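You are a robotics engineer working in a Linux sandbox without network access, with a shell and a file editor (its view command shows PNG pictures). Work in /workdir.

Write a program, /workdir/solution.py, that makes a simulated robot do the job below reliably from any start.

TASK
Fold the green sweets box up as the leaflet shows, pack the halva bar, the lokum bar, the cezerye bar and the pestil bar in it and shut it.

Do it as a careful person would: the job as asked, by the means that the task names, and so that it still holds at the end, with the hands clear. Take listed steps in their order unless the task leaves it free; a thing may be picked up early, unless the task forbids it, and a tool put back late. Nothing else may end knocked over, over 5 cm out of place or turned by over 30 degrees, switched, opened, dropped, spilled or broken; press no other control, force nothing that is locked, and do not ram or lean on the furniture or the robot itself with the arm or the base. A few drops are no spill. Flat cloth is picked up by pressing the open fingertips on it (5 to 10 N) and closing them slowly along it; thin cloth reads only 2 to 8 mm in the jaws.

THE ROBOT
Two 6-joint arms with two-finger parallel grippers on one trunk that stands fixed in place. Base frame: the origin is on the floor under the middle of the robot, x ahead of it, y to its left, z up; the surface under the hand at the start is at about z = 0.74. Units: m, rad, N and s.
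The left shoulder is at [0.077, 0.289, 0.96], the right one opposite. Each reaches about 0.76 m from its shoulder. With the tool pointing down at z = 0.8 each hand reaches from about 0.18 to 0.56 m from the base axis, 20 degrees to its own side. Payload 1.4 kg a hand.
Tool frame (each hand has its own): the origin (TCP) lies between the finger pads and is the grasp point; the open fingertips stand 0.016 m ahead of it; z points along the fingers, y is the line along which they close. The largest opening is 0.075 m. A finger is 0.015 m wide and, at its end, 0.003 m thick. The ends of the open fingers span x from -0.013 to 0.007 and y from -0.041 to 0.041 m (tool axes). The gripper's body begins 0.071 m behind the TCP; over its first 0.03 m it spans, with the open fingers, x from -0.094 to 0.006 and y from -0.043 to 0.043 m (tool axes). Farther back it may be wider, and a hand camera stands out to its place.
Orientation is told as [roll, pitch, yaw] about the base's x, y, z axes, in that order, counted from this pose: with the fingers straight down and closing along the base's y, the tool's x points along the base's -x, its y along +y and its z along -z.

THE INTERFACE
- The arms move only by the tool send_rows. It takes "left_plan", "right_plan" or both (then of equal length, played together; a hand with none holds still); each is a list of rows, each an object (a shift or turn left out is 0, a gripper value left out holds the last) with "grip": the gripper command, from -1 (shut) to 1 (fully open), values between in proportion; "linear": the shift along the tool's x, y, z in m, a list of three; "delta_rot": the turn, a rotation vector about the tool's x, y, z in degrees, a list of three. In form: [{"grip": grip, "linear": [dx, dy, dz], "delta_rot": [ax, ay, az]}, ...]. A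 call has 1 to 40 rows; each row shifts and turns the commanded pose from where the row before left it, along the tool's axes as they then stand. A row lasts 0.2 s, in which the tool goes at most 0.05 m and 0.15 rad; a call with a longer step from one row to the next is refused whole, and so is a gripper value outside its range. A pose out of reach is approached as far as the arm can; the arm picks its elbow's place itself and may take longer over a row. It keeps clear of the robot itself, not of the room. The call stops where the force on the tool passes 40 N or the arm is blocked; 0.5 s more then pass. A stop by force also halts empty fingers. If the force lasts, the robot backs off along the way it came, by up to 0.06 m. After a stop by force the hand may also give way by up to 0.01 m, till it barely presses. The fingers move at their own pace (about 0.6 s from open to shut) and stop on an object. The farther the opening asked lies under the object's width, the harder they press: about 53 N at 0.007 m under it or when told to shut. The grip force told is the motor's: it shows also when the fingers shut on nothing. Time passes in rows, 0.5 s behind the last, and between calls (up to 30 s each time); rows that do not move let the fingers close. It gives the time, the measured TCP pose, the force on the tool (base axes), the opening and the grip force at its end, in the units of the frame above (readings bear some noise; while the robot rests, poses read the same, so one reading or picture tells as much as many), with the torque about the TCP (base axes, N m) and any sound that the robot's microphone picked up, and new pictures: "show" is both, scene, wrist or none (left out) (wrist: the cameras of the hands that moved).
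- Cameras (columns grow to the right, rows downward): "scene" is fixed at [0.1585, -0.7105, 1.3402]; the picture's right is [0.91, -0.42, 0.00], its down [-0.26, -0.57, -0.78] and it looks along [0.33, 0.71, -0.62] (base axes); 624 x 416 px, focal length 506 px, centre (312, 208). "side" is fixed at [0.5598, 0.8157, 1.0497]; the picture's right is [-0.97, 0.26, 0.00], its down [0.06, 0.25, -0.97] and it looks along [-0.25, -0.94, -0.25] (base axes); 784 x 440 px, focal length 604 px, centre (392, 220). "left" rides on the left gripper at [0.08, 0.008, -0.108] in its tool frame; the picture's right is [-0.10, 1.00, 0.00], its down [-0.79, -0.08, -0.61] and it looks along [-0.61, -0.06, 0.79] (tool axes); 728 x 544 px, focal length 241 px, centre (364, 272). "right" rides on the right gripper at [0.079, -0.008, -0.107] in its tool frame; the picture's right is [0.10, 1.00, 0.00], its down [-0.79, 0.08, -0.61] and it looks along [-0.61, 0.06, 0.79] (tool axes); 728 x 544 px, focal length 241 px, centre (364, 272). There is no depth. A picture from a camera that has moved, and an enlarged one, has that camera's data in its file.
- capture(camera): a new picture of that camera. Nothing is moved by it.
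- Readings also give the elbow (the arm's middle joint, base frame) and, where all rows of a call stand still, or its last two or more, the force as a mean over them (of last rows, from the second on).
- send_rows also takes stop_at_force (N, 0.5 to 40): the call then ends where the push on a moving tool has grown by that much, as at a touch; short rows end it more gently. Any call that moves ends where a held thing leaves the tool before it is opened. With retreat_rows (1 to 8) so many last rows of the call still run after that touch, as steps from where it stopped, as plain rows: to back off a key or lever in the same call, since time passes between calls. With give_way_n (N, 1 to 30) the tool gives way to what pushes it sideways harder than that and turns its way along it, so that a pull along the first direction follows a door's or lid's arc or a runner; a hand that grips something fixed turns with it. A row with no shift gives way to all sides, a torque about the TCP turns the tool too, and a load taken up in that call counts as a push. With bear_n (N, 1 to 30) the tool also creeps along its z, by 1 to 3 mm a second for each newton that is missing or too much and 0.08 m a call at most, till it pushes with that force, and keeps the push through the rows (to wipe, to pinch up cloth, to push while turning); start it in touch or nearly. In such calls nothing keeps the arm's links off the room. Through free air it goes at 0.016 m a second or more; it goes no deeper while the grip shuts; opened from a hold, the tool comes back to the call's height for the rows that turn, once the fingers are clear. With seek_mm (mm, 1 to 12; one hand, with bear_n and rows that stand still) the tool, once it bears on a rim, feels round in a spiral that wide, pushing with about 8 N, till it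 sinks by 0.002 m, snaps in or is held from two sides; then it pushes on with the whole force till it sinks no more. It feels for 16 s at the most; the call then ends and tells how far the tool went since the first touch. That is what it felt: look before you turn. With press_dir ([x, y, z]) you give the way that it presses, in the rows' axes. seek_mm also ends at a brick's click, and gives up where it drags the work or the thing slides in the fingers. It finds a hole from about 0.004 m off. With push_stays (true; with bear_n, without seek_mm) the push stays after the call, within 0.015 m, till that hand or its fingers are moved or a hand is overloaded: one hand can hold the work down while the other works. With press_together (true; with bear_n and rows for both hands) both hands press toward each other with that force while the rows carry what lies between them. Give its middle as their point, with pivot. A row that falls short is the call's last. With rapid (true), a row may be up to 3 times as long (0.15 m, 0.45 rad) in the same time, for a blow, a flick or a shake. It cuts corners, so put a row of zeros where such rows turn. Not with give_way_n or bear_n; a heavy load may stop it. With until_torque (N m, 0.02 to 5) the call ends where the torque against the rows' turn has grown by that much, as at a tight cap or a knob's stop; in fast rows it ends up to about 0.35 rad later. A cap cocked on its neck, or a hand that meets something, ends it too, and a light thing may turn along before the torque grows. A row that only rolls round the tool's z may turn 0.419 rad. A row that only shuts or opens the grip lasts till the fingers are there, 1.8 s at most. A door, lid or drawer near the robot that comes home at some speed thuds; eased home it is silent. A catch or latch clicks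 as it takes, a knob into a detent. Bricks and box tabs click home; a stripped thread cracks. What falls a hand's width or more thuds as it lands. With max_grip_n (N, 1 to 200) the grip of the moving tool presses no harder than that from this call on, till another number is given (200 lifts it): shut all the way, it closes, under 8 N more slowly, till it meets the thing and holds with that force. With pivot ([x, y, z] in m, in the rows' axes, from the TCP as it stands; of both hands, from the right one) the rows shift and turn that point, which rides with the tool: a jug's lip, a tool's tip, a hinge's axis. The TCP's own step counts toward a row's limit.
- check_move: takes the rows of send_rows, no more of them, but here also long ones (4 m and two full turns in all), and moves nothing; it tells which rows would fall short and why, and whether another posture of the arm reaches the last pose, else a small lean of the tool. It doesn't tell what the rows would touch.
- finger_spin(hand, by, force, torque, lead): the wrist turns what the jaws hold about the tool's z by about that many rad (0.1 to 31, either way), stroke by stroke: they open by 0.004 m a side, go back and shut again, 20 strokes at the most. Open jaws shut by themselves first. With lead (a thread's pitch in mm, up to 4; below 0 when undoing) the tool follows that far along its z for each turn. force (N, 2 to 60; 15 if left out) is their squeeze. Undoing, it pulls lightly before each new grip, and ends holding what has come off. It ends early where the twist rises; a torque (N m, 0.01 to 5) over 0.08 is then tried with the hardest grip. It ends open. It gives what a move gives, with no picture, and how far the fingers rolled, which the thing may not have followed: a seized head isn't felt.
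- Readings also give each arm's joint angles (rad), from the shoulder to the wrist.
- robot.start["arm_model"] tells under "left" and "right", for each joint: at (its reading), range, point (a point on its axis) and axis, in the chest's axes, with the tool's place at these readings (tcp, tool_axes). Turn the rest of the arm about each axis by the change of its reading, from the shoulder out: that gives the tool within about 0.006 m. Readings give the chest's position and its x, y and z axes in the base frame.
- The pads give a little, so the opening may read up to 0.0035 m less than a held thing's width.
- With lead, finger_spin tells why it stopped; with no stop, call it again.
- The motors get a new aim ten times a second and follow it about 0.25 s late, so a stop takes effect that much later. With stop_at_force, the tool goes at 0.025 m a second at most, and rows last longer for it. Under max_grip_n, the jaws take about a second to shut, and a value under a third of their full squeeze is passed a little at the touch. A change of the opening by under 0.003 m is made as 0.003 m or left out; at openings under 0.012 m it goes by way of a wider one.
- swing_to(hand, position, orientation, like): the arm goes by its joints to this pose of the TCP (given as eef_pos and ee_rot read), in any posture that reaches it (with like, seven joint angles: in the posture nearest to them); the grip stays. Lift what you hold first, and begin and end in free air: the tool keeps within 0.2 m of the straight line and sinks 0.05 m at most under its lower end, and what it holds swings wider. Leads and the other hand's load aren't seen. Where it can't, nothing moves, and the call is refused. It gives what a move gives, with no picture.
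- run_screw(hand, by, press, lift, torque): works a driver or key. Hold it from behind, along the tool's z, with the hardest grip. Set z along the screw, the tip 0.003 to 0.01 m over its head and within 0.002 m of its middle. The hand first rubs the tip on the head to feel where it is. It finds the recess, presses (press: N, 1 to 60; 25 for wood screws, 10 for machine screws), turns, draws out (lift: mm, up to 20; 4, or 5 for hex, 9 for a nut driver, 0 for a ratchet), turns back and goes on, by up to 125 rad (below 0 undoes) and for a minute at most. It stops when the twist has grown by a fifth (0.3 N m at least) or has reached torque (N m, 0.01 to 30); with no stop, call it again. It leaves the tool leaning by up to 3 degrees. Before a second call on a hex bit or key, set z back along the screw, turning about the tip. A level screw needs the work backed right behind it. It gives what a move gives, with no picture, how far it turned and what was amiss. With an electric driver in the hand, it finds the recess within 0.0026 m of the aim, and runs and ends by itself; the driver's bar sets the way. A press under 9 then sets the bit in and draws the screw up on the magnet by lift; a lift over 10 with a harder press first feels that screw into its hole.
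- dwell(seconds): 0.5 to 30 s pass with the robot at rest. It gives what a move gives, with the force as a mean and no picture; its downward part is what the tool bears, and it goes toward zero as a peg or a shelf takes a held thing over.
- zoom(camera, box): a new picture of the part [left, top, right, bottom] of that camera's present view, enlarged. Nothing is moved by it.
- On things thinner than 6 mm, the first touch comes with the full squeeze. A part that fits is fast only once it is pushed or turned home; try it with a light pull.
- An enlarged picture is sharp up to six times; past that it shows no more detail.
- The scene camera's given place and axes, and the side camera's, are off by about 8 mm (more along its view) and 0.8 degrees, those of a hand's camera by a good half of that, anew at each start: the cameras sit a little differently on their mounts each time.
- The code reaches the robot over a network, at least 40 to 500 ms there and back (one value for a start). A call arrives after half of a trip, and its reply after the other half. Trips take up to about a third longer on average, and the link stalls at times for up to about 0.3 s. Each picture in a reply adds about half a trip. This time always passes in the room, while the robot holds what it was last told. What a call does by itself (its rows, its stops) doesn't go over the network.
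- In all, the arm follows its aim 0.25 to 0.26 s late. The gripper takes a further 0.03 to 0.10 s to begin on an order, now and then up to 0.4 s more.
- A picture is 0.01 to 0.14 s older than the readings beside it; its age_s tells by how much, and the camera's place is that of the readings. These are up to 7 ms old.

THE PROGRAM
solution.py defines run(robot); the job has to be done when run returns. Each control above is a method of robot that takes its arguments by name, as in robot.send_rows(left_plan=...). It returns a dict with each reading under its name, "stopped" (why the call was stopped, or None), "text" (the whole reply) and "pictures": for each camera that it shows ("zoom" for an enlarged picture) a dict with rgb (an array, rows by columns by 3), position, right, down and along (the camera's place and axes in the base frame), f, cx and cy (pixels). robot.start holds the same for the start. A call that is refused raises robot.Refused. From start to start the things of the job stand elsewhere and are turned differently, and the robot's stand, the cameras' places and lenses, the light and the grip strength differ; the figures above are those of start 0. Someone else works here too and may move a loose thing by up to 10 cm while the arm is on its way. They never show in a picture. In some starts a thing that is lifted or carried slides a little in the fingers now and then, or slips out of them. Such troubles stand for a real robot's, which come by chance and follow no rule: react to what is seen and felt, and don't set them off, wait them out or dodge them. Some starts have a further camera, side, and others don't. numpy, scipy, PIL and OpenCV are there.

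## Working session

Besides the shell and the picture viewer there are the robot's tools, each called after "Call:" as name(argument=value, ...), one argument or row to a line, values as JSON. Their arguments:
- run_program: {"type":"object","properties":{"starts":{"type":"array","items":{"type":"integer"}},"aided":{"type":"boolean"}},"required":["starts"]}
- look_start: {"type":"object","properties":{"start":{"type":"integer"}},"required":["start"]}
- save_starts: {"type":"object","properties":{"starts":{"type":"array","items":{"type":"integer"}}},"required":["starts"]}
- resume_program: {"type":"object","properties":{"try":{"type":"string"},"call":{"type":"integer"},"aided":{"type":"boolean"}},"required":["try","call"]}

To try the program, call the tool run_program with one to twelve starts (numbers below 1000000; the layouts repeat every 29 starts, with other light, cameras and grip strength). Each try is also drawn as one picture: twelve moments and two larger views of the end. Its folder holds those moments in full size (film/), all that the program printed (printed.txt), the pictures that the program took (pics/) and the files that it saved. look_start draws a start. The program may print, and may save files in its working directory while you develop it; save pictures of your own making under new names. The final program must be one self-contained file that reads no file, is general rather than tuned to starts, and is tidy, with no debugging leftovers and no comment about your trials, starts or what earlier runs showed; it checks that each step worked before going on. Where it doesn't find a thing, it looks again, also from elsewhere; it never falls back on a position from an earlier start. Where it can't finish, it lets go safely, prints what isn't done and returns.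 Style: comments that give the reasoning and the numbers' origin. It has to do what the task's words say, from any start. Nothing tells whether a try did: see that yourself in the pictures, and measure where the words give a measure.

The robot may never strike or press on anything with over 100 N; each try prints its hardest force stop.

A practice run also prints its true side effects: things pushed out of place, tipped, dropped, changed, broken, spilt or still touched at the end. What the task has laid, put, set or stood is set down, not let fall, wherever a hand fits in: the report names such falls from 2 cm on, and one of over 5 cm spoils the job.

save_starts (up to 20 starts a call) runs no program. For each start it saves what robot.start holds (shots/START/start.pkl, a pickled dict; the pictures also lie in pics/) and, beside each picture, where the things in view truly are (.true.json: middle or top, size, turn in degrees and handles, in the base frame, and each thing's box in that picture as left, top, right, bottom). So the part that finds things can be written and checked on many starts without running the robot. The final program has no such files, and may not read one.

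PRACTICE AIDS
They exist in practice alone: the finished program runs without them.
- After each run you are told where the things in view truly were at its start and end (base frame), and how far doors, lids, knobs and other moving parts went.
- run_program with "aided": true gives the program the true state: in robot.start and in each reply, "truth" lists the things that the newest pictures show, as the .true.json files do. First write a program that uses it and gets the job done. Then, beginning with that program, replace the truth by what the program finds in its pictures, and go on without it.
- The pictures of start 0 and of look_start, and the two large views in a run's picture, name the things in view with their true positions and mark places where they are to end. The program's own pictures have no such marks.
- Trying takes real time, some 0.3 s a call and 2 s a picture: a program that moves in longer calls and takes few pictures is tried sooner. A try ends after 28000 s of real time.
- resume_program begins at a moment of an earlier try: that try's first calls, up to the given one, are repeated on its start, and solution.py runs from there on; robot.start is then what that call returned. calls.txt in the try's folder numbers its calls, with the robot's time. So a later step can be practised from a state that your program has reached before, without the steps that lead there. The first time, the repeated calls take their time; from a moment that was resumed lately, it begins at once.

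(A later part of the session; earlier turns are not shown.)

```bash
cd /workdir; cat dev/fold.py
```

```text
# ---------------------------------------------------------------- a fingertip on a panel
def _finger_edges():
    """Points along the four long edges of a finger: x, y from the pad, z."""
    up = np.r_[np.arange(0, 0.016, 0.001), np.arange(0.016, 0.047, 0.002)]
    thick = 0.0025 + 0.17 * up + 0.25 * np.maximum(up - 0.026, 0)
    front, rear = 0 * up + 0.006, -0.0053 - 0.85 * up
    return np.concatenate([np.c_[x, y, TIP[2] - up] for x, y in ((front, 0 * up), (front, thick), (rear, 0 * up), (rear, 0.0013 + thick / 2))])
FINGER_EDGES = _finger_edges()
SHUT_EDGES = np.r_[FINGER_EDGES, FINGER_EDGES * [1, -1, 1]]

def within(name, uv):
    """Whether points in the flat blank's axes lie on a panel (its convex hull)."""
    ring = cv2.convexHull(PANELS[name]['outline'].astype(np.float32))[:, 0].astype(float)
    t = np.roll(ring, -1, 0) - ring
    return np.all(uv @ np.c_[t[:, 1], -t[:, 0]].T <= np.sum(ring * np.c_[t[:, 1], -t[:, 0]], 1) + 1e-7, -1)

def normal(box, name, face=-1):
    return face * box.frames()[0][NAMES.index(name)][:, 2]

def way_off(box, name, face=-1):
    """The way off a panel's face: along its normal, but never down into the table."""
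    away = normal(box, name, face)
    away[2] = max(away[2], 0)
    return away / np.linalg.norm(away)

def touch(box, name, spot, R, opening, face=-1, finger=None):
    """TCP places, one for each R, at which a fingertip lies on a face of a panel (-1: the box's outside) at `spot` (mm).
    Where the finger's shank meets the panel's edge first, it stays that much short.
    `finger` is the side (+-1 along the tool's y) of the one that touches, if the jaws are open.
    Also gives the places of contact in the flat blank's axes."""
    Rs, ts = box.frames()
    Rp, t = Rs[NAMES.index(name)], ts[NAMES.index(name)]
    if finger is None:
        rays, tip = SHUT_EDGES @ R.transpose(0, 2, 1), R @ TIP
    else:
        side = np.stack([1 + 0 * finger, finger, 1 + 0 * finger], -1)[:, None]
        rays = ((FINGER_EDGES + [0, opening / 2, 0]) * side) @ R.transpose(0, 2, 1)
        tip = R @ TIP + R[..., 1] * finger[:, None] * opening / 2
    p = box.at(*spot, 0, name) - tip
    # The tip stays a centimetre under the panel's highest edge, so that this can't slip off it.
    brim = (PANELS[name]['outline'] @ Rp[2, :2]).max() + t[2]
    away = way_off(box, name, face)
    p[:, 2] = np.maximum(np.minimum(p[:, 2], brim - 0.010 - 0.1 * min(brim - TABLE, 0.04) + 0.022 * away[2] - tip[:, 2]), box.pos[2] - rays[..., 2].min(1))
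    local, d = (p[:, None] + rays - t) @ Rp, away @ Rp
    shift = (face * CARD / 2 - local[..., 2]) / d[2]
    hits = local[..., :2] + shift[..., None] * d[:2]
    shift = np.where(within(name, hits), shift, 0)
    return p + shift.max(1)[:, None] * away, hits[np.arange(len(p)), shift.argmax(1)]

def lever(name, uv):
    """How far points of a panel are from its crease."""
    x, y, _ = PANELS[name]['axis']
    return np.abs((uv - PANELS[name]['pivot'][:2]) @ [-y, x])

# A crease bent this far (degrees) ... keeps this much; past about 115 degrees it is crushed and keeps more.
PEAKS, KEPT = (0, 12, 42, 106, 138, 160), (0, 0, 17, 56, 79, 93)
def keeps(peak):
    return np.interp(peak, PEAKS, KEPT)

def peak_for(kept):
    return np.interp(kept, KEPT[1:], PEAKS[1:])

def turns(angles, axis):
    return rv(np.radians(angles)[:, None] * np.eye(3)[axis])

# ---------------------------------------------------------------- strokes
class Stroke:
    """A move in many variants. keys(box, k) lists its steps for the variants k; the first and last are in free air.
    `touching` names the panels that the fingers are meant to meet."""
    def __init__(self, box, keys, cost, touching):
        steps = keys(box, np.arange(len(cost)))
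        self.box, self.keys, self.touching = box, keys, touching
        self.limit = dict.fromkeys(HANDS, 2.0)     # the ease that something else allows each hand and variant
        self.held = len(steps)                     # for how many steps the other hand holds the box
        self.cost = cost + np.max([s.cost + 0 * cost for s in steps], 0)
        hardest = int(np.argmax([np.abs(s.push).max() for s in steps]))
        self.samples = [steps[i] for i in sorted({*np.linspace(0, len(steps) - 1, 9).astype(int), 1, hardest})]
        # How well the hand clears the box itself is the same wherever the box lies.
        self.bound = np.full(len(cost), 1.3)
        for s in self.samples:
            k, balls = np.flatnonzero(self.bound > 0), hand_balls(s.opening)
            if len(k):
                c = s.p[k, None] + balls[:, :3] @ s.R[k].transpose(0, 2, 1)
                self.bound[k] = np.minimum(self.bound[k], clearance(c, balls[:, 3], panel_blocks(s.box), touching))
    def rate(self, W, h, box, quick=False, most=60, mate=NOBODY):
        """The best variants for a hand, with their ease less their cost; reach sifts them before clearance does."""
        samples = [s if box is self.box else s.carried(self.box, box) for s in (self.samples[2::3] if quick else self.samples)]
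        score = np.minimum(self.bound, self.limit[h])
        k = np.flatnonzero(score > 0.15)
        score = score[k]
        for step in ('reach', 'clearance'):
            for s in samples:
                if len(k):
                    new = (W.hands[h].chain.ik(s.p[k], s.R[k])[1] - 0.03) / 0.2 if step == 'reach' else ease(W, h, s.p[k], s.R[k], s.opening, s.box, mate, self.touching, 0.1, s.push[k])
                    score = np.minimum(score, new)
                    k, score = k[score > 0.15], score[score > 0.15]
            if step == 'reach' and mate is not NOBODY and len(k):
                s = samples[len(samples) // 2]
                score = np.minimum(score, ease(W, h, s.p[k], s.R[k], s.opening, s.box, mate, self.touching, 0.1, s.push[k]))
                k, score = k[score > 0.15], score[score > 0.15]
            order = np.argsort(self.cost[k] - score)
            if step == 'reach':
                order = order[:150:3] if quick else order[:400]
            k, score = k[order], score[order]
        return [(worth, h, i) for worth, i in zip(score - self.cost[k], k[:most])]
    def steps(self, box, i):
        return [s.one() for s in self.keys(box, np.array([i]))]

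def sweep(W, h, steps):
    """The balls of an arm along a stroke."""
    return shape_of(W, h, [steps[j] for j in np.linspace(0, len(steps) - 1, 11).astype(int)])

def press_poses(W, h, places, states, mate, force):
    """Poses of the shut fingers on these places (listed best first), best first, each with its worth."""
    i, lean, toward, spin = grid(np.arange(len(places)), (12, 26, 38, 50), np.arange(0, 360, 30), np.arange(0, 360, 24))
    R = leaning(lean, toward, spin)
    p = np.array(places)[i] - apply(R, lowest_corner(R))
    cost = 0.002 * lean + 0.02 * i
    _, room, joints = W.hands[h].chain.ik(p, R)
    score = np.minimum((room - 0.03) / 0.2, 1.3)
    if len(mate[0]):
        # Crossed arms lock each other in: each wrist has to keep to its own side of the other.
        apart = (joints[:, 1, 1, None] - mate[0][:, 4 - ARM_BALLS, 1]) * (1 if h == 'left' else -1)
        score = np.minimum(score, 0.4 + apart.min(1) / 0.1)
    for box, who in [(states[0], (mate[0][::max(1, len(mate[0]) - 1)], [], mate[2]))] + [(b, NOBODY) for b in states[1:]] + [(states[0], mate)]:
        k = np.flatnonzero(score > 0.15)
        k = k[np.argsort((cost - score)[k])]
        if who is mate:
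            score[k[150:]], k = 0, k[:150]
        if len(k):
            score[k] = np.minimum(score[k], ease(W, h, p[k], R[k], 0.0, box, who, ROLL * int(places[0][2] > TABLE + 0.02), floor=0.15, push=np.r_[-force * UP, 0, 0, 0]))
    return [(score[k] - cost[k], (p[k], R[k])) for k in np.argsort(cost - score)[:4] if score[k] > 0.15]

def press(W, h, pose, force):
    """Come down on the box's floor from just above, looking first, and keep it pressed on the table."""
    before = W.box
    look(W, [h])
    p, R = carried(pose, before, W.box)
    move(W, h, [Key(p + 0.004 * UP, R)] + [Key(p, R, loads=[(-u * force * UP, TIP)]) for u in (0.2, 0.6, 1)])
    W.hands[h].holds = True
    W.loosen(0.002, 1)

HOLD = 10.0
def pair(W, stroke, box, spots):
    """The best hand and variant for a stroke with the box at this place, and poses for the other hand on the spots."""
    options = sorted(sum((stroke.rate(W, h, box) for h in HANDS), []), reverse=True)
    best = -9, None, None, None
    for worth, h, i in options[:1] + options[2:40:7]:
        if worth < best[0] + 0.15:
            break
        if not spots:
            return worth, h, i, None
        steps = stroke.steps(box, i)[:stroke.held]
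        states = [steps[j].box for j in np.linspace(0, len(steps) - 4, 6).astype(int)]
        poses = press_poses(W, other(h), [box.at(*s) for s in spots], states, sweep(W, h, steps), HOLD)
        if poses and min(worth, poses[0][0]) > best[0]:
            best = min(worth, poses[0][0]), h, i, poses
    return best

# ---------------------------------------------------------------- sliding the box to where a stroke is easy
def shifted(box, d):
    """The box moved by x, y (m) and turned (degrees)."""
    return Box(box.pos + [d[0], d[1], 0], Rz(d[2]) @ box.R, box.ang)

def slide_path(W, d):
    """The steps of a slide, which turns the box before, while or after shifting it, or None. The box must
    meet nothing on the way, and its floor must stay where the table is known to be."""
    Rs, ts = W.box.frames()
    rim = (ts[E_PANEL] + apply(Rs[E_PANEL], E_POINT))[::3] - W.box.pos
    end = shifted(W.box, d)
    if any(cv2.pointPolygonTest(W.table, end.at(x, y)[:2].tolist(), False) < 0 for x in (-90, 90) for y in (-60, 60)):
        return None
    for corner in np.array([np.array(d) / 2, (d[0], d[1], 0), (0, 0, d[2])]):
        path = np.concatenate([np.linspace(a, b, int(np.abs((b - a) / [0.02, 0.02, 7]).max()) + 2) for a, b in ((0 * corner, corner), (corner, d))])
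        points = np.array([W.box.pos + [x, y, 0] + rim @ Rz(turn).T for x, y, turn in path])
        gap = np.min([block_gap(points, 0, b).min(1) for b in (TRUNK['plate'], TRUNK['column'], *W.things.values())], 0)
        if gap.min() >= min(0.012, gap[0] - 0.001):
            return path
    return None

def handles(box):
    """Places where the jaws can pinch a standing wall: panel, spot and the bearing of its outside."""
    out = [('side' + t, (s * 120, y), 90 - 90 * s) for t, s in SIDES for y in (0, -30, 30) if box.ang['side' + t] > 55]
    return out + [('front', (x, -90), -90) for x in (0, -40, 40) if min(box.ang[n] for n in ('front', 'top', 'inner')) > 80]
SIDES = (('+', 1), ('-', -1))

def slide_stroke(box, path, only=None):
    """The jaws pinch a wall and take the box along, lifted a little so that they don't press it on the table."""
    grips = [g for g in handles(box) if only in (None, g[0])]
    j, side, flip = grid(np.arange(len(grips)), np.arange(-40, 41, 10), (90, -90))
    out = np.array([g[2] for g in grips])[j]
    R_all = turns(out, 2) @ turns(side, 0) @ turns(flip, 2) @ R0
    def keys(box, k):
        def key(d, lift, opening):
            b = shifted(box, d)
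            R = b.R @ R_all[k]
            return Key(np.array([b.at(*spot, 0, name) for name, spot, _ in grips])[j[k]] + lift * UP - R @ TIP, R, max(opening, 0.004), b, ask=opening)
        first = [key(path[0], 0.05, 0.034), key(path[0], 0, 0.034)] + [key(path[0], 0, 0)] * 5
        return first + [key(d, 0.004, 0) for d in path] + [key(path[-1], 0, 0)] + [key(path[-1], z, 0.034) for z in (0, 0, 0.05)]
    return Stroke(box, keys, 0.003 * np.abs(side) + 0.03 * (j % 3 > 0), [g[0] for g in grips] + ['top', 'inner'])

def better_place(W, stroke, spots, now):
    """The slide that makes a stroke easiest for the least effort, or None; found by sampling ever closer round the best."""
    rng = np.random.default_rng(0)
    def effort(d):
        return 0.1 + 1.2 * np.hypot(d[0], d[1]) + 0.002 * abs(d[2])
    found = []
    for spread in (1, 1.5, 0.5, 0.3):
        middle = max(found)[1] if found and spread < 1 else np.r_[(np.array([0.38, 0]) - W.box.pos[:2]) / 2, 0]
        tries = middle + spread * rng.normal(0, 1, (200, 3)) * [0.04, 0.06, 30]
        for d in itertools.islice((d for d in tries if slide_path(W, d) is not None), 20):
            b = shifted(W.box, d)
            worths = [max([o[0] for o in stroke.rate(W, h, b, True)], default=-1) for h in HANDS]
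            if spots:
                far = [np.linalg.norm(b.pos[:2] - W.hands[other(h)].chain.foot[:2]) for h in HANDS]
                worths = np.minimum(worths, (0.64 - np.array(far)) / 0.1)
            found.append((min(max(worths), 1.0) - effort(d), tuple(d)))
    best = now, None
    for guess, d in sorted(found, reverse=True)[:8]:
        if guess > best[0] + 0.1:
            worth = min(pair(W, stroke, shifted(W.box, d), spots)[0], pair(W, slide_stroke(W.box, slide_path(W, d)), W.box, ())[0] + 0.4, 1.0) - effort(d)
            best = max(best, (worth, d), key=lambda o: o[0])
    return best[1]

def choose(W, stroke, spots=(), may_slide=True):
    """As `pair`, after sliding the box to a better place if that pays."""
    worth, h, i, poses = pair(W, stroke, W.box, spots)
    for _ in range(3):
        d = better_place(W, stroke, spots, worth) if may_slide and worth < 0.55 and handles(W.box) else None
        if d is None:
            break
        note('SLIDE', round(worth, 2), np.round(d, 3))
        perform(W, slide_stroke(W.box, slide_path(W, d)), may_slide=False, max_grip_n=20)
        W.box = shifted(W.box, d)
        W.loosen(0.008, 3)
        look(W, [*HANDS, *W.fixed], WIDE)
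        worth, h, i, poses = pair(W, stroke, W.box, spots)
        if worth > 0.3:
            break
    if h is None:
        raise Trouble('out of reach')
    note('READY', h, i, round(worth, 2))
    return worth, h, i, poses

def get_ready(W, stroke, spots=(), may_slide=True):
    """Bring one hand to the stroke's start and set the other on the floor at one of the spots. Gives hand and variant."""
    _, h, i, poses = choose(W, stroke, spots, may_slide)
    g, steps = other(h), stroke.steps(W.box, i)[:stroke.held]
    holder, mate = W.hands[g], sweep(W, h, steps)
    p, R = holder.true()
    stays = min(ease(W, g, p[None] + 0.004 * UP, R[None], holder.width, s.box, mate, ROLL * int(p[2] > TABLE + 0.04), push=holder.push)[0] for s in steps[::4])
    if spots and holder.holds and stays > 0.7 and min(np.linalg.norm(W.box.at(*s) - holder.tip()) for s in spots) < 0.025:
        way = find_way(W, h, (steps[0].p, steps[0].R), steps[0].opening)
        if way is not None:
            follow_way(W, h, way, steps[0].opening)
            return h, i
    let_go(W, g)
    if not spots and stays < 0.9:
        park(W, g, mate)
    travel(W, h, (steps[0].p, steps[0].R), steps[0].opening)
    if not spots:
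        return h, i
    for _, (p, R) in poses:
        way = find_way(W, g, (p + 0.02 * UP, R), 0.0)
        if way is not None:
            follow_way(W, g, way, 0.0)
            press(W, g, (p, R), HOLD)
            return h, i
    raise Trouble('no way for the holding hand')

def push_stroke(box, name, spots, there, back, carry=0.0, crush=0.0, face=-1, touching=(), count=2500):
    """Shut fingertips push a panel through `there`, a list of crease angles, press on it with the force `crush`, and let it
    come `back`. While the panel is low the finger's shank carries its edge by friction, pressing against it with `carry`."""
    path = there + back
    rng = np.random.default_rng(0)
    j = rng.integers(len(spots), size=count)
    lean, toward, spin, follow = (rng.uniform(0, 1, (count, 4)) ** [0.7, 1, 1, 2] * [52, 360, 360, 0.6]).T
    R_all = box.R.T @ leaning(lean, toward, spin)
    # The hand may turn along with the panel by the share `follow`.
    turned = [lg(box.R.T @ box.with_(a).frames()[0][NAMES.index(name)] @ box.with_(path[len(path) // 3]).frames()[0][NAMES.index(name)].T @ box.R) for a in path]
    def keys(box, k):
        out = []
        for angles, turn in zip(path, turned):
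            b, R = box.with_(angles), box.R @ rv(follow[k, None] * turn) @ R_all[k]
            p, uv = np.zeros((len(k), 3)), np.zeros((len(k), 2))
            for n in np.unique(j[k]):
                p[j[k] == n], uv[j[k] == n] = touch(b, name, spots[n], R[j[k] == n], 0.0, face)
            outward, away = normal(b, name, face), way_off(b, name, face)
            key = Key(p, R, 0.0, b, [(-carry * np.clip(-outward[2] / 0.5 - 0.3, 0, 1) * away, TIP)])
            # Bad are a contact near the crease, a finger that points away from the face, and one that overhangs a low edge.
            key.into, key.cost = -away, 30 * np.maximum(lever(name, np.array(spots[0]) / 1000) - 0.004 - lever(name, uv), 0)
            key.cost += 0.3 * np.maximum(R[..., 2] @ outward, 0)
            key.rise = np.clip(-2 * outward[2], 0, 1) * np.clip((outward[2] + 0.94) * 8, 0, 1)
            if outward[2] < -0.6:
                rays = SHUT_EDGES @ R.transpose(0, 2, 1)
                height, ahead = rays[..., 2] - rays[..., 2].min(1, keepdims=True), -rays @ away
                ramp = np.degrees((np.where(height < 0.004, ahead, -1).max(1) - np.where(height < 0.018, ahead, -1).max(1)) / 0.014)
                key.cost += 0.004 * (25 - np.degrees(-R[..., 2] @ away)).clip(0) + 0.04 * np.maximum(-12 - ramp, 0)
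            out.append(key)
        def off(key):
            return [key.off(-0.007 * key.into), key.off(-0.009 * key.into - 0.035 * key.R[..., 2])]
        ends, peak = off(out[0])[::-1] + off(out[-1]), out[len(there) - 1]
        # Leaning the force downward, as far as friction allows, keeps it from shoving the box.
        down = (peak.into - 0.4 * UP) / np.linalg.norm(peak.into - 0.4 * UP)
        hard = [peak.plus(u * crush * down) for u in (0.25, 0.5, 0.75, 1, 1, 1, 1, 0.6, 0.25) if crush]
        for key in out[len(there):]:
            key.into = None
        return ends[:2] + out[:len(there)] + hard + out[len(there):] + ends[2:]
    return Stroke(box, keys, 0.002 * lean + 0.04 * j + 0.15 * follow, (name, *touching))

def jaw_axes(out, tilt, side, flip):
    """Tool axes, in the box's, with the jaws closing along the bearing `out`; `tilt` lifts the outer finger."""
    return Rz(out) @ Ry(-tilt) @ turns(side, 0) @ turns(flip, 2) @ R0

def jaw_tip(out, side, flip, which, opening):
    """The lowest corner of the outer (1) or inner (-1) finger's pad, in tool axes."""
    R = jaw_axes(out, 0, side, flip)
    return np.c_[lowest_corner(R)[:, 0], which * np.sign(R[..., 1] @ Rz(out)[:, 0]) * opening / 2, 0 * side + TIP[2]]

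def scoop_stroke(box, shares, name, edges, out, rise=42, press=25.0, span=0.066):
    """One fingertip presses the card on the table, the other squeezes a panel's cut edge and lifts it by friction
    as the hand tilts. `shares` tells how the bend spreads over the creases between the two."""
    j, side, flip = grid(np.arange(len(edges)), np.arange(-40, 41, 8), (90, -90))
    def keys(box, k):
        o = box.R @ Rz(out)[:, 0]
        def tip(which, w):
            return jaw_tip(out, side[k], flip[k], which, w)
        def edge(b):
            return np.array([b.at(*e, -1.5, name) for e in edges])[j[k]]
        # The inner fingertip stays where it is set down; the outer one starts on the table.
        foot = edge(box) * [1, 1, 0] + (box.pos[2] + CARD / 2) * UP - span * o
        under = edge(box)[0, 2] - (box.pos[2] - CARD / 2)
        def key(b, inner, outer, opening=None):
            d = edge(b)[0] - foot[0]
            d = np.array([d @ o, d[2]])
            R = box.R @ jaw_axes(out, np.degrees(np.arctan2(d[1], d[0]) - np.arcsin(under / np.linalg.norm(d))), side[k], flip[k])
            w = opening or np.sqrt(d @ d - under ** 2)
            return Key(foot - apply(R, tip(-1, w)), R, w, b, [(-inner * press * UP, tip(-1, w)), (-outer * press * UP, tip(1, w))], opening or 0.0)
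        down = key(box, 0.15, 0.15, OPEN)
        steps = [down.off(0.02 * UP), down.off(0.004 * UP), down, key(box, 0.5, 0.5, OPEN)] + [key(box, 0.5, 0.5) for _ in range(4)]
        steps[-1].least = span - 0.018
        for a in np.linspace(0, rise, int(rise / 5) + 1):
            b = box.with_({n: box.ang[n] + share * a for n, share in shares.items()})
            steps.append(key(b, 1, 0))
        rest = box.with_({n: max(keeps(b.ang[n]), box.ang[n]) for n in shares})
        end = key(b, 0.3, 0, OPEN)
        return steps + [end, end.off(0.006 * UP + 0.003 * o, box=rest), end.off(0.03 * UP + 0.003 * o, box=rest)]
    return Stroke(box, keys, 0.004 * np.abs(side) + 0.03 * j, (name, *shares))

def roll_stroke(box, reach=30):
    """One finger of the open jaws pushes the inner wall over and down, `reach` mm from its crease; the other
    catches the front wall from outside, and in the end the two pinch the double wall. The tabs have to slide over the
    floor for that, and would jam if the pad rubbed downward: so the jaws then close along a line that rises."""
    far, lean, flip, most = grid((42, 56, 70), np.arange(-20, 21, 10), (90, -90), (22, 30, 38))
    x, side = np.sign(flip) * far, -np.sign(flip) * lean
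    start = np.array([box.ang[n] for n in ROLL])
    curl = max(start[1] + start[2] + 15, 60)
    def state(over):
        top = max(start[1], np.interp(over, (0, 100, 130, 158, 168, 180), (0, 68, 88, 88, 75, 68)))
        return np.interp(over, (60, 100, 130, 152), (76, 84, 88, 90)), top, over - top
    path = [*np.linspace(start, state(curl), 7)] + [state(a) for a in np.linspace(curl, 158, 14)[1:]]
    def keys(box, k):
        def key(angles, tilt, down=5.0):
            b, over = box.with_(dict(zip(ROLL, angles))), angles[1] + angles[2]
            R = box.R @ turns(tilt + 0 * side[k], 0) @ jaw_axes(90, 0, side[k], flip[k])
            lead = np.sign(R[..., 1] @ box.R[:, 1])
            p = np.zeros((len(k), 3))
            for n in np.unique(x[k]):
                m = x[k] == n
                p[m] = touch(b, 'inner', (n, -118.3 - reach), R[m], 0.0, finger=lead[m])[0]
            # The other finger comes down well outside the front wall and only then closes in on it, with its tip or its pad.
            along, outward = R[..., 1] * lead[:, None], normal(b, 'front')
            to_brim = b.at(0, -111.5, -1.5, 'front') - p - R @ TIP
            gap = max((to_brim @ outward / -(along @ outward)).max(), -np.sum(to_brim * along, 1).min()) + np.interp(over, (100, 128), (0.012, 0))
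            w = gap if over > 90 else np.clip(gap, 0.03, 0.05)
            if over > 122:
                return Key(p - along * w / 2, R, w, b, [(-down * UP, TIP)], ask=w if over < 160 else 0.0)
            out = Key(p - along * w / 2, R, w, b, [(-normal(b, 'inner') * over / 70, TIP)])
            out.into = -normal(b, 'inner')
            return out
        def tilt(angles):
            """Both pads stick, so the outer one has to stay at one height on the front wall."""
            _, y, z = box.local(box.with_(dict(zip(ROLL, angles))).at(0, -118.3 - reach, -1.5, 'inner'))
            return np.minimum(most[k], np.degrees(np.arctan2(z - 21, y + 68)))
        out = [key(a, tilt(a)) for a in path]
        pinch = [key(state(a), -8, 2.0) for a in (163, 170, 176, 180, 180, 180)]
        bare = box.copy(**dict.fromkeys((*ROLL, 'fear+', 'fear-'), 0))
        def heel(u, z, force=0.0, opening=0.0):
            R = box.R @ turns(np.full(len(k), -8 + 5 * u), 0) @ jaw_axes(90, 0, (1 - u) * side[k] - u * 27 * np.sign(flip[k]), flip[k])
            tips = np.array([box.at(n, -63.5 - 60 * opening, z) for n in x[k]])
            key = Key(tips - R @ TIP, R, max(opening, 0.009), bare, [(-force * UP, HEEL)], ask=opening)
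            key.grip = 8
            return key
        first = out[0]
        away = way_off(first.box, 'inner')
        return ([first.off(0.009 * away - 0.03 * first.R[..., 2]), first.off(0.007 * away)] + out + pinch
                + [heel(u, 18) for u in (0, 0, 0.5, 1)] + [heel(1, z, f) for z, f in ((16, 4), (13, 9), (11, 14), (10, 20), (10, 26), (10, 31), (10, 12), (11, 2))]
                + [heel(1, z, 0, w) for z, w in ((11, 0.02), (13, 0.045), (22, 0.07), (45, 0.07), (80, 0.07))])
    return Stroke(box, keys, 0.003 * np.abs(lean - 10) + 0.002 * np.abs(far - 56) + 0.004 * np.abs(most - 30), ROLL + ('fear+', 'fear-'))
HEEL = np.array([-0.094, 0, -0.071])

def lid_state(total):
    """How a bend spreads over the creases of the back wall and the lid: the back wall goes first."""
    lid = max(0.2 * total, total - 90)
    return {'back': total - lid, 'lid': lid}

def lift_stroke(box, rise=90):
    """The jaws pinch a wing lightly, so that it can turn between them, and take the lid over far enough to stay upright."""
    s, y, side, flip, follow = grid((1, -1), (200, 180), np.arange(-40, 41, 10), (90, -90), (0.45, 0.6, 0.75))
    upright = box.with_({'wing+': 90, 'wing-': 90})
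    def keys(box, k):
        def key(a, opening, lift=0.0, out=0.0):
            b = Box(box.pos, box.R, {**upright.ang, **lid_state(a)})
            R = box.R @ turns(follow[k] * a, 0) @ jaw_axes(0, 0, side[k], flip[k])
            spots = np.array([b.at(n * 112, m, -out, 'wing' + '-+'[int(n > 0)]) for n, m in zip(s[k], y[k])])
            return Key(spots - lift * R[..., 2] - R @ TIP, R, max(opening, 0.004), b, ask=opening)
        rest = keeps(lid_state(rise)['back']) + keeps(lid_state(rise)['lid']) + 4
        return ([key(0, 0.046, 0.045, 8), key(0, 0.046, 0, 8)] + [key(0, 0, 0, out) for out in (8, 4, 0, 0, 0)]
                + [key(a, 0) for a in (*np.linspace(0, rise, 14)[1:], *np.linspace(rise, rest, 6)[1:])]
                + [key(rest, 0.046, 0, 8)] * 2 + [key(rest, 0.046, 0.04, 8)])
    return Stroke(box, keys, 0.002 * np.abs(side) + 0.3 * (0.75 - follow), ('wing+', 'wing-'))

GRASP = np.array([0.0, 0.0, 0.010])     # the tool point that is put 4 mm over a bar's middle
BAR_SIDE, BAR_FLIP, BAR_END, BAR_ALONG = grid(np.arange(-48, 49, 6), (90, -90), (90, -90), (0, 0.014, -0.014))
BAR_COST = 0.002 * np.abs(BAR_SIDE) + 5 * np.abs(BAR_ALONG)
BAR_AXES = jaw_axes(90, 0, BAR_SIDE, BAR_FLIP)
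def bar_key(middle, R, k, lift, opening, box, ask=None):
    middle, R = middle + R[..., 0] * BAR_ALONG[k, None], R @ BAR_AXES[k]
    return Key(middle + (0.004 + lift) * UP - R @ GRASP, R, opening, box, ask=ask)

def pick_stroke(box, name, bar):
    def keys(box, k):
        def key(lift, opening, ask=None):
            return bar_key(bar[0], bar[1], k, lift, opening, box, ask)
        return [key(0.06, 0.06), key(0.025, 0.06), key(0, 0.06), key(0, 0.032, 0.0), key(0.03, 0.032, 0.0), key(0.085, 0.032, 0.0)]
    return Stroke(box, keys, BAR_COST, (name,))

def place_stroke(box, x):
    def keys(box, k):
        def key(lift, opening, ask=None):
            return bar_key(box.at(x, 5, 11), box.R @ turns(BAR_END[k], 2), k, lift, opening, box, ask)
        return [key(z, 0.032, 0.0) for z in (0.085, 0.05, 0.024, 0.004, 0)] + [key(z, 0.039) for z in (0, 0.022, 0.07)]
    return Stroke(box, keys, BAR_COST, ('side+', 'side-'))
ROLL = ('front', 'top', 'inner')
SPRING = 0.0107    # N m for each metre of crease and each degree that it would spring back
```

```bash
cd /workdir; cat dev/job.py; for e in 49 50 51 52 53 54; do echo "--- e$e"; cat dev/e$e.py; done
```

```text
# ---------------------------------------------------------------- folding
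def perform(W, stroke, spots=(), may_slide=True, **options):
    h, i = get_ready(W, stroke, spots, may_slide)
    W.loosen(0.002, 1)
    look(W, [h]); sync(W)
    steps = stroke.steps(W.box, i)
    go = (lambda keys: trace(W, h, keys, **options)) if TRACE[0] else lambda keys: move(W, h, keys, **options)
    go(steps[:2])
    settle(W, h, steps[1])
    hand, part, done = W.hands[h], [], True
    for key, after in zip(steps[2:-2], steps[3:]):
        part.append(key)
        if key.least or after is steps[-2] or (key.into is None) != (after.into is None):
            done = (go(part) if key.into is None else drive(W, h, part, **options)) and hand.width >= key.least
            part = []
            if not done:
                note('BAIL', mm(hand.width))
                break
    if not (done and go(steps[-2:])):
        # The hand goes straight up before it opens, or it would shove the box.
        here = hand.key()
        here.opening = here.ask = hand.opening if hand.width < 0.002 else min(hand.width + 0.012, OPEN)
        move(W, h, [here.off(0), here.off(0.012 * UP), here.off(0.03 * UP - 0.02 * here.R[:, 2])])
    return done

def observe(W, guesses):
    for n, (a, sd) in guesses.items():
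        W.unsure(n, a, sd)
    W.loosen(0.004, 1.5)
    look(W, [*HANDS, *W.fixed]); sync(W)
    note('  now', ' '.join(f'{k} {v:.1f}' for k, v in W.box.ang.items() if abs(v) > 1))

MIDDLE = [(*xy, 1.5) for xy in ((0, 0), (35, 0), (-35, 0), (0, 30), (0, -30), (60, 20), (-60, 20), (60, -20), (-60, -20))]
def scoop(W, shares, name, edges, out, squeeze=16, rise=42):
    for attempt in itertools.count():
        if W.box.local(W.box.at(*edges[0], 0, name))[2] > 7.5:
            return
        if attempt == 5:
            raise Trouble('would not lift')
        note('SCOOP', name)
        done = perform(W, scoop_stroke(W.box, shares, name, edges, out, rise), max_grip_n=squeeze)
        observe(W, {n: (keeps(W.box.ang[n] + 36 * share) if done else W.box.ang[n], 6) for n, share in shares.items()})

def bend(W, name, spots, peak, holds, carry=0.0, crush=0.0, kept=None):
    a, kept = W.box.ang[name], kept or keeps(peak)
    note('BEND', name, round(a, 1), peak)
    there, back = [*np.linspace(a, peak, int((peak - a) / 8) + 2), peak, peak], np.linspace(peak, kept - 3, 4)[1:]
    perform(W, push_stroke(W.box, name, spots, *([{name: x} for x in part] for part in (there, back)), carry, crush), holds)
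    observe(W, {name: (kept, 10)}); truth_now(W)

def straighten(W, name):
    """A crease keeps some degrees of the way it was last moved, so a side that was pushed outward is pinched upright once more."""
    perform(W, slide_stroke(W.box, np.zeros((1, 3)), name), max_grip_n=10)
    observe(W, {name: (W.box.ang[name] + 4, 4)}); truth_now(W)

def raise_front(W):
    start = np.array([W.box.ang[n] for n in ROLL])
    def state(a):
        give = np.interp(a - start[0], (0, 12, 40, 92), (0, 11, 25, 36))
        return dict(zip(ROLL, (a, start[1] + 0.55 * give, start[2] + 0.45 * give)))
    there = [state(a) for a in (*np.linspace(start[0], 24, 7), *np.linspace(24, 94, 11)[1:], 94)]
    back = [state(80), state(65), state(50), dict(zip(ROLL, (45, start[1] + 5, start[2])))]
    perform(W, push_stroke(W.box, 'inner', [(x, -134) for x in (0, 20, -20)], there, back, 4.0, touching=ROLL), MIDDLE)
    observe(W, {n: (back[-1][n], 8) for n in ROLL}); truth_now(W)
REAR = [(x, y, 1.5) for y in (40, 55, 20) for x in (0, 35, -35)]
LID = [(x, y, 1.5) for y in (150, 170, 130) for x in (0, 30, -30)]
WINGS = [(x, y, 1.5) for y in (185, 165) for x in (0, 30, -30)]
RIM = [(x, -65, 46.4) for x in (0, 30, -30, 60, -60)]

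def seat_stroke(box):
    """The end of the shut fingers, set level across the double wall, presses its top down."""
    x, side, across, yaw = grid((-60, -40, -20, 0, 20, 40, 60), np.arange(-40, 41, 10), (-8, 0, 8, 16), (-30, -15, 0, 15, 30, 150, 165, 180, 195, 210))
    R_all = turns(-across, 0) @ turns(side, 1) @ jaw_axes(90, 0, 0 * side, yaw)
    def keys(box, k):
        R = box.R @ R_all[k]
        key = Key(np.array([box.at(n, -61.5, 47.5) for n in x[k]]) - apply(R, lowest_corner(R) * [0, 1, 1]), R, 0.0, box)
        return [key.off(0.03 * UP), key.off(0.007 * UP)] + [key.plus(-f * UP) for f in (3, 8, 14, 20, 26, 29, 12, 2)] + [key.off(0.006 * UP), key.off(0.03 * UP)]
    # What counts is how level the fingertip's end lies across the wall; its inner corner may be a little lower.
    slope = np.degrees(np.arctan(R_all[:, 2, 0] / R_all[:, 1, 0]))
    return Stroke(box, keys, 0.003 * np.abs(side) + 0.001 * np.abs(x) + 0.02 * np.abs(slope + 3) + 0.3 * np.abs(np.sin(np.radians(yaw))), ROLL)

def roll(W):
    stroke = roll_stroke(W.box)
    h, i = get_ready(W, stroke, REAR)
    W.loosen(0.002, 1)
    look(W, [h]); sync(W)
    steps, before = stroke.steps(W.box, i), W.clicks
    move(W, h, steps[:2], max_grip_n=25)
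    settle(W, h, steps[1])
    n = 2 + sum(key.into is not None for key in steps)
    go = trace if TRACE[0] else move
    drive(W, h, steps[2:n])
    for key in steps[n:]:
        go(W, h, [key], max_grip_n=key.grip or 25)
    note('CLICKS', W.clicks - before)
    observe(W, {n: (a, 8) for n, a in zip(ROLL, (89, 89, 90) if W.clicks > before else (50, 45, 65))}); truth_now(W)

def pack(W, names, slots):
    options = []
    for name in names:
        pick = pick_stroke(W.box, name, W.things[name])
        limit = {h: np.zeros(len(pick.cost)) for h in HANDS}
        for worth, h, i in sum((pick.rate(W, h, W.box, most=400) for h in HANDS), []):
            limit[h][i] = worth + pick.cost[i]
        for x in slots:
            place = place_stroke(W.box, x)
            place.limit = limit
            # Far slots are filled while there is still a choice of bars for them.
            options.append((min(pair(W, place, W.box, ())[0], 0.6) + W.box.at(x, 0)[0], name, x, place))
    _, name, x, place = max(options, key=lambda o: o[0])
    _, h, i, _ = choose(W, place, ())
    hand, steps = W.hands[h], pick_stroke(W.box, name, W.things[name]).steps(W.box, i)
    note('PACK', name, x, h, i, BAR_SIDE[i])
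    let_go(W, other(h))
    park(W, other(h), sweep(W, h, place.steps(W.box, i)))
    travel(W, h, (steps[0].p, steps[0].R), steps[0].opening)
    look(W, [h])
    move(W, h, steps[1:2]); settle(W, h, steps[1])
    move(W, h, steps[2:3]); settle(W, h, steps[2])
    W.play({}, {h: 0.0}, rest=6, max_grip_n=6)
    note('  grip', mm(hand.width), W.last[h + '_grip_force'])
    move(W, h, steps[4:])
    del W.things[name]
    steps = place.steps(W.box, i)
    hand.load = np.c_[GRASP + np.outer(np.array([-0.03, 0, 0.03]) - BAR_ALONG[i], BAR_AXES[i][0]), [0.021] * 3]
    travel(W, h, (steps[0].p, steps[0].R), 0.032)
    hand.load = NO_LOAD
    look(W, [h])
    note('  grip', mm(hand.width), W.last[h + '_grip_force'])
    steps = place.steps(W.box, i)
    move(W, h, steps[1:3]); settle(W, h, steps[2])
    move(W, h, steps[3:4]); settle(W, h, steps[3])
    move(W, h, [steps[4].plus(-2 * UP)])
    W.play({}, {h: 0.039}, rest=2)
    move(W, h, steps[6:])
    names.remove(name), slots.remove(x)

def raise_lid(W):
    a = W.box.ang['back'] + W.box.ang['lid']
    def state(total):
        lid = max(W.box.ang['lid'], total - 90.5)
        return {'back': total - lid, 'lid': lid}
    there = [state(t) for t in np.linspace(a, 135, int((135 - a) / 8) + 2)]
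    back = [{'back': b, 'lid': l} for b, l in ((80, 38), (66, 30), (54, 22), (45, 16))]
    perform(W, push_stroke(W.box, 'lid', [(x, 220) for x in (0, 25, -25)], there, back), RIM, may_slide=False)
    observe(W, {'back': (48, 6), 'lid': (20, 6)}); truth_now(W)

def shut(W):
    a, was = W.box.ang["back"] + W.box.ang["lid"], dict(W.box.ang)
    def state(total):
        lid = max(was['lid'], total - 90.5)
        return {'back': total - lid, 'lid': lid}
    totals = [*np.linspace(a, 140, int((140 - a) / 8) + 2), 146, 151, 155, 159, 162, 165, 168, 172, 176, 180, 183]
    stroke = push_stroke(W.box, 'lid', [(x, 168) for x in (0, 25, -25)], [state(t) for t in totals], [state(180)])
    stroke.held = totals.index(146) + 4
    h, i = get_ready(W, stroke, RIM, False)
    g = other(h)
    W.loosen(0.002, 1)
    look(W, [h]); sync(W)
    steps = stroke.steps(W.box, i)
    at = dict(zip(totals, steps[2:]))
    move(W, h, steps[:2]); settle(W, h, steps[1])
    TRACE[0] = 4 if W.robot else 0
    go = trace if W.robot else move
    drive(W, h, [at[t] for t in totals if t <= 146])
    W.box = at[146].box
    let_go(W, g)
    x, lean, toward, spin = grid((0, 30, -30), (30, 40, 50), np.arange(-130, -49, 20), np.arange(0, 360, 15))
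    R_all = leaning(lean, toward, spin)
    def finger(k, total, flap, off=0.0):
        R, b = W.box.R @ R_all[k], W.box.with_({**state(total), 'flap': flap})
        p = np.zeros((len(k), 3))
        for n in np.unique(x[k]):
            p[x[k] == n] = touch(b, 'flap', (n, 254), R[x[k] == n], 0.0)[0]
        key = Key(p - off * W.box.R[:, 1], R, 0.0, b)
        key.into = -normal(b, 'flap')
        return key
    k = np.arange(len(x))
    score = np.min([ease(W, g, s.p, s.R, 0.0, s.box, touching=('flap', 'lid') + ROLL) for s in (finger(k, 155, was['flap'], 0.02), finger(k, 168, 100))], 0)
    k = np.argmax(score - 0.002 * np.abs(toward + 90) - 0.002 * np.abs(x) - 0.004 * np.abs(lean - 45))[None]
    note('TUCK', score[k], x[k], lean[k], toward[k], spin[k])
    first = finger(k, 155, was['flap'], 0.025).one()
    follow_way(W, g, find_way(W, g, (first.p, first.R), 0.0), 0.0)
    W.loosen(0.01, 3); observe(W, {'back': (90, 2), 'lid': (56, 6)})
    at = dict(zip(totals, stroke.steps(W.box, i)[2:]))
    p, R = W.hands[h].true()
    miss = ((p + SHUT_EDGES @ R.T - W.box.at(0, 170, -1.5, 'lid')) @ normal(W.box, 'lid')).min()
    note('MISS', mm(miss))
    for key in at.values():
        key.p = key.p - miss * key.into
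    TRACE[0] = 1 if W.robot else 0
    drive(W, h, [at[151], at[155]])
    go(W, g, [finger(k, 155, was['flap'], 0.005).one()])
    def pushing(total, flap):
        key = finger(k, total, flap).one()
        return key.plus(0.08 * (flap - was['flap'] + 6) * key.into), at[total].plus((1.5 + 0.05 * (flap - was['flap'])) * at[total].into)
    for total, flap in [(155, f) for f in np.linspace(was['flap'], 102, 4)[1:]] + [(t, 102) for t in (159, 162, 165, 168)]:
        for hand, key in zip((g, h), pushing(total, flap)):
            (go if hand == h else move)(W, hand, [key])
    save(W, 'tucked')
    last = finger(k, 168, 102).one()
    go(W, g, [last.off(z * UP - y * W.box.R[:, 1]) for y, z in ((0.008, 0.002), (0.025, 0.008), (0.055, 0.03))])
    drive(W, h, [at[t] for t in (172, 176, 180, 183)], most=12); save(W, 'down')
    go(W, h, [at[183].plus(-f * UP) for f in (8, 14, 20, 12, 6, 1)])
    go(W, h, [at[180].off(z * UP) for z in (0.004, 0.008, 0.015, 0.03, 0.07)])
    TRACE[0] = 0
    truth_now(W)
--- e49
def run2(robot):
    W=load(robot,'/workdir/runs/063_start20/state_pressed.pkl') if not isinstance(robot,World) else robot
    BRIEF[0]='y'
    if W is not robot: H=W.hands['left']; H.band=np.array([[-6, -25, -26, -14, -10, -11], [6, 25, 10, 17, 10, 11]]) / 1000; H.cmd=H.command(H.q,H.sense,0)
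    observe(W,{'front':(51,3),'top':(45,3),'inner':(65,3),'side+':(84,2),'side-':(83,2),'fear+':(82,2),'fear-':(82,2)})
    for n in range(1):
        TRACE[0]=1*(W is not robot); roll(W); TRACE[0]=0
        if W is robot: W.box.ang.update(front=90,top=90,inner=90)
        if W.clicks or W is robot: break
    else: return
    save(W,'seated')
    scoop(W,{'flap':1},'flap',[(x,271) for x in (0,30,-30,55,-55)],90)
    bend(W,'flap',[(x,262) for x in (0,30,-30,55,-55)],140,LID,4); save(W,'flap')
    for t,s in SIDES:
        scoop(W,{'wing'+t:1},'wing'+t,[(s*129.1,y) for y in (185,170,200)],90-90*s)
        for n in range(3):
            TRACE[0]=3*(n==0)*(W is not robot)
            if W.box.ang['wing'+t]<86: bend(W,'wing'+t,[(s*120,y) for y in (185,170,200)],160,WINGS,4)
        TRACE[0]=0; save(W,'wing'+t)
    perform(W,lift_stroke(W.box,76),MIDDLE,max_grip_n=6); observe(W,{'back':(20,6),'lid':(2,3)}); truth_now(W); save(W,'lifted')
    shut(W)
--- e50
def run2(robot):
    W=load(robot,'/workdir/runs/078_start20/state_flap.pkl') if not isinstance(robot,World) else robot
    BRIEF[0]='y'
    W.loosen(0.01,3)
    observe(W,{'flap':(78,5)})
    if W is not robot:
        T=truth_now(W)
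        if min(T.ang[n] for n in ROLL if n in T.known)<75: return
    bend(W,'flap',[(x,262) for x in (0,30,-30,55,-55)],160,LID,4); save(W,'flap')
    for t,s in SIDES:
        scoop(W,{'wing'+t:1},'wing'+t,[(s*129.1,y) for y in (185,170,200)],90-90*s)
        for n in range(3):
            TRACE[0]=3*(n==0)*(W is not robot)
            if W.box.ang['wing'+t]<54: bend(W,'wing'+t,[(s*120,y) for y in (185,170,200)],118,WINGS,4)
        TRACE[0]=0; save(W,'wing'+t)
    TRACE[0]=3*(W is not robot)
    perform(W,lift_stroke(W.box,72),[(x,y,1.5) for y in (-30,0) for x in (0,40,-40)],max_grip_n=8); TRACE[0]=0
    observe(W,{'back':(22,6),'lid':(4,5)}); truth_now(W); save(W,'lifted')
    raise_lid(W); save(W,'raised')
    shut(W)
--- e51
def run2(robot):
    W=load(robot,'/workdir/runs/079_start20/state_raised.pkl') if not isinstance(robot,World) else robot
    BRIEF[0]='y'
    W.loosen(0.01,3)
    observe(W,{'back':(48,5),'lid':(19,5)}); truth_now(W)
    shut(W)
--- e52
def run2(robot):
    W=load(robot,'/workdir/runs/078_start20/state_lifted.pkl') if not isinstance(robot,World) else robot
    BRIEF[0]='y'
    W.loosen(0.01,3)
    observe(W,{'back':(14,5),'lid':(9,5)}); truth_now(W)
    raise_lid(W); save(W,'raised')
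    shut(W)
    if W is not robot: W.robot.dwell(seconds=20); truth_now(W)
--- e53
def run2(robot):
    W=load(robot,'/workdir/runs/081_start20/state_tucked.pkl')
    BRIEF[0]='y'; TRACE[0]=1
    h,g='left','right'
    W.box=W.box.with_({'back':90,'lid':73,'flap':97})
    k0=W.hands[h].key(); k0.opening=k0.ask=0.0
    def down(z,f=0,y=0.0):
        k=k0.off(-z*UP-y*W.box.R[:,1]).plus(-f*UP); k.into=-UP; return k
    drive(W,h,[down(0.003,4,0.001),down(0.006,4,0.002)],most=5)
    last=W.hands[g].key(); last.opening=last.ask=0.0
    trace(W,g,[last.off(z * UP - y * W.box.R[:, 1]) for y, z in ((0.008, 0.002), (0.025, 0.008), (0.055, 0.03))])
    drive(W,h,[down(z,5,0.003) for z in (0.009,0.012,0.015,0.018,0.021)],most=10); save(W,'down')
    k1=W.hands[h].key(); k1.opening=k1.ask=0.0
    trace(W,h,[k1.off(0).plus(-f*UP) for f in (12,18,12,6,1)])
    trace(W,h,[k1.off(z*UP) for z in (0.004,0.008,0.015,0.03,0.07)])
    truth_now(W)
    W.robot.dwell(seconds=20); truth_now(W)
--- e54
def run2(robot):
    W=World(Counted(robot)); note('T',time.time()); survey(W); save(W,'survey'); note('T',time.time())
    tr={t['name']:t for r in W.robot.replies for t in r[2].get('truth',[])}
    for k in BARS:
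        if k+' bar' in tr: note(k,mm(W.things[k][0][:2]-tr[k+' bar']['centre'][:2],0))
```

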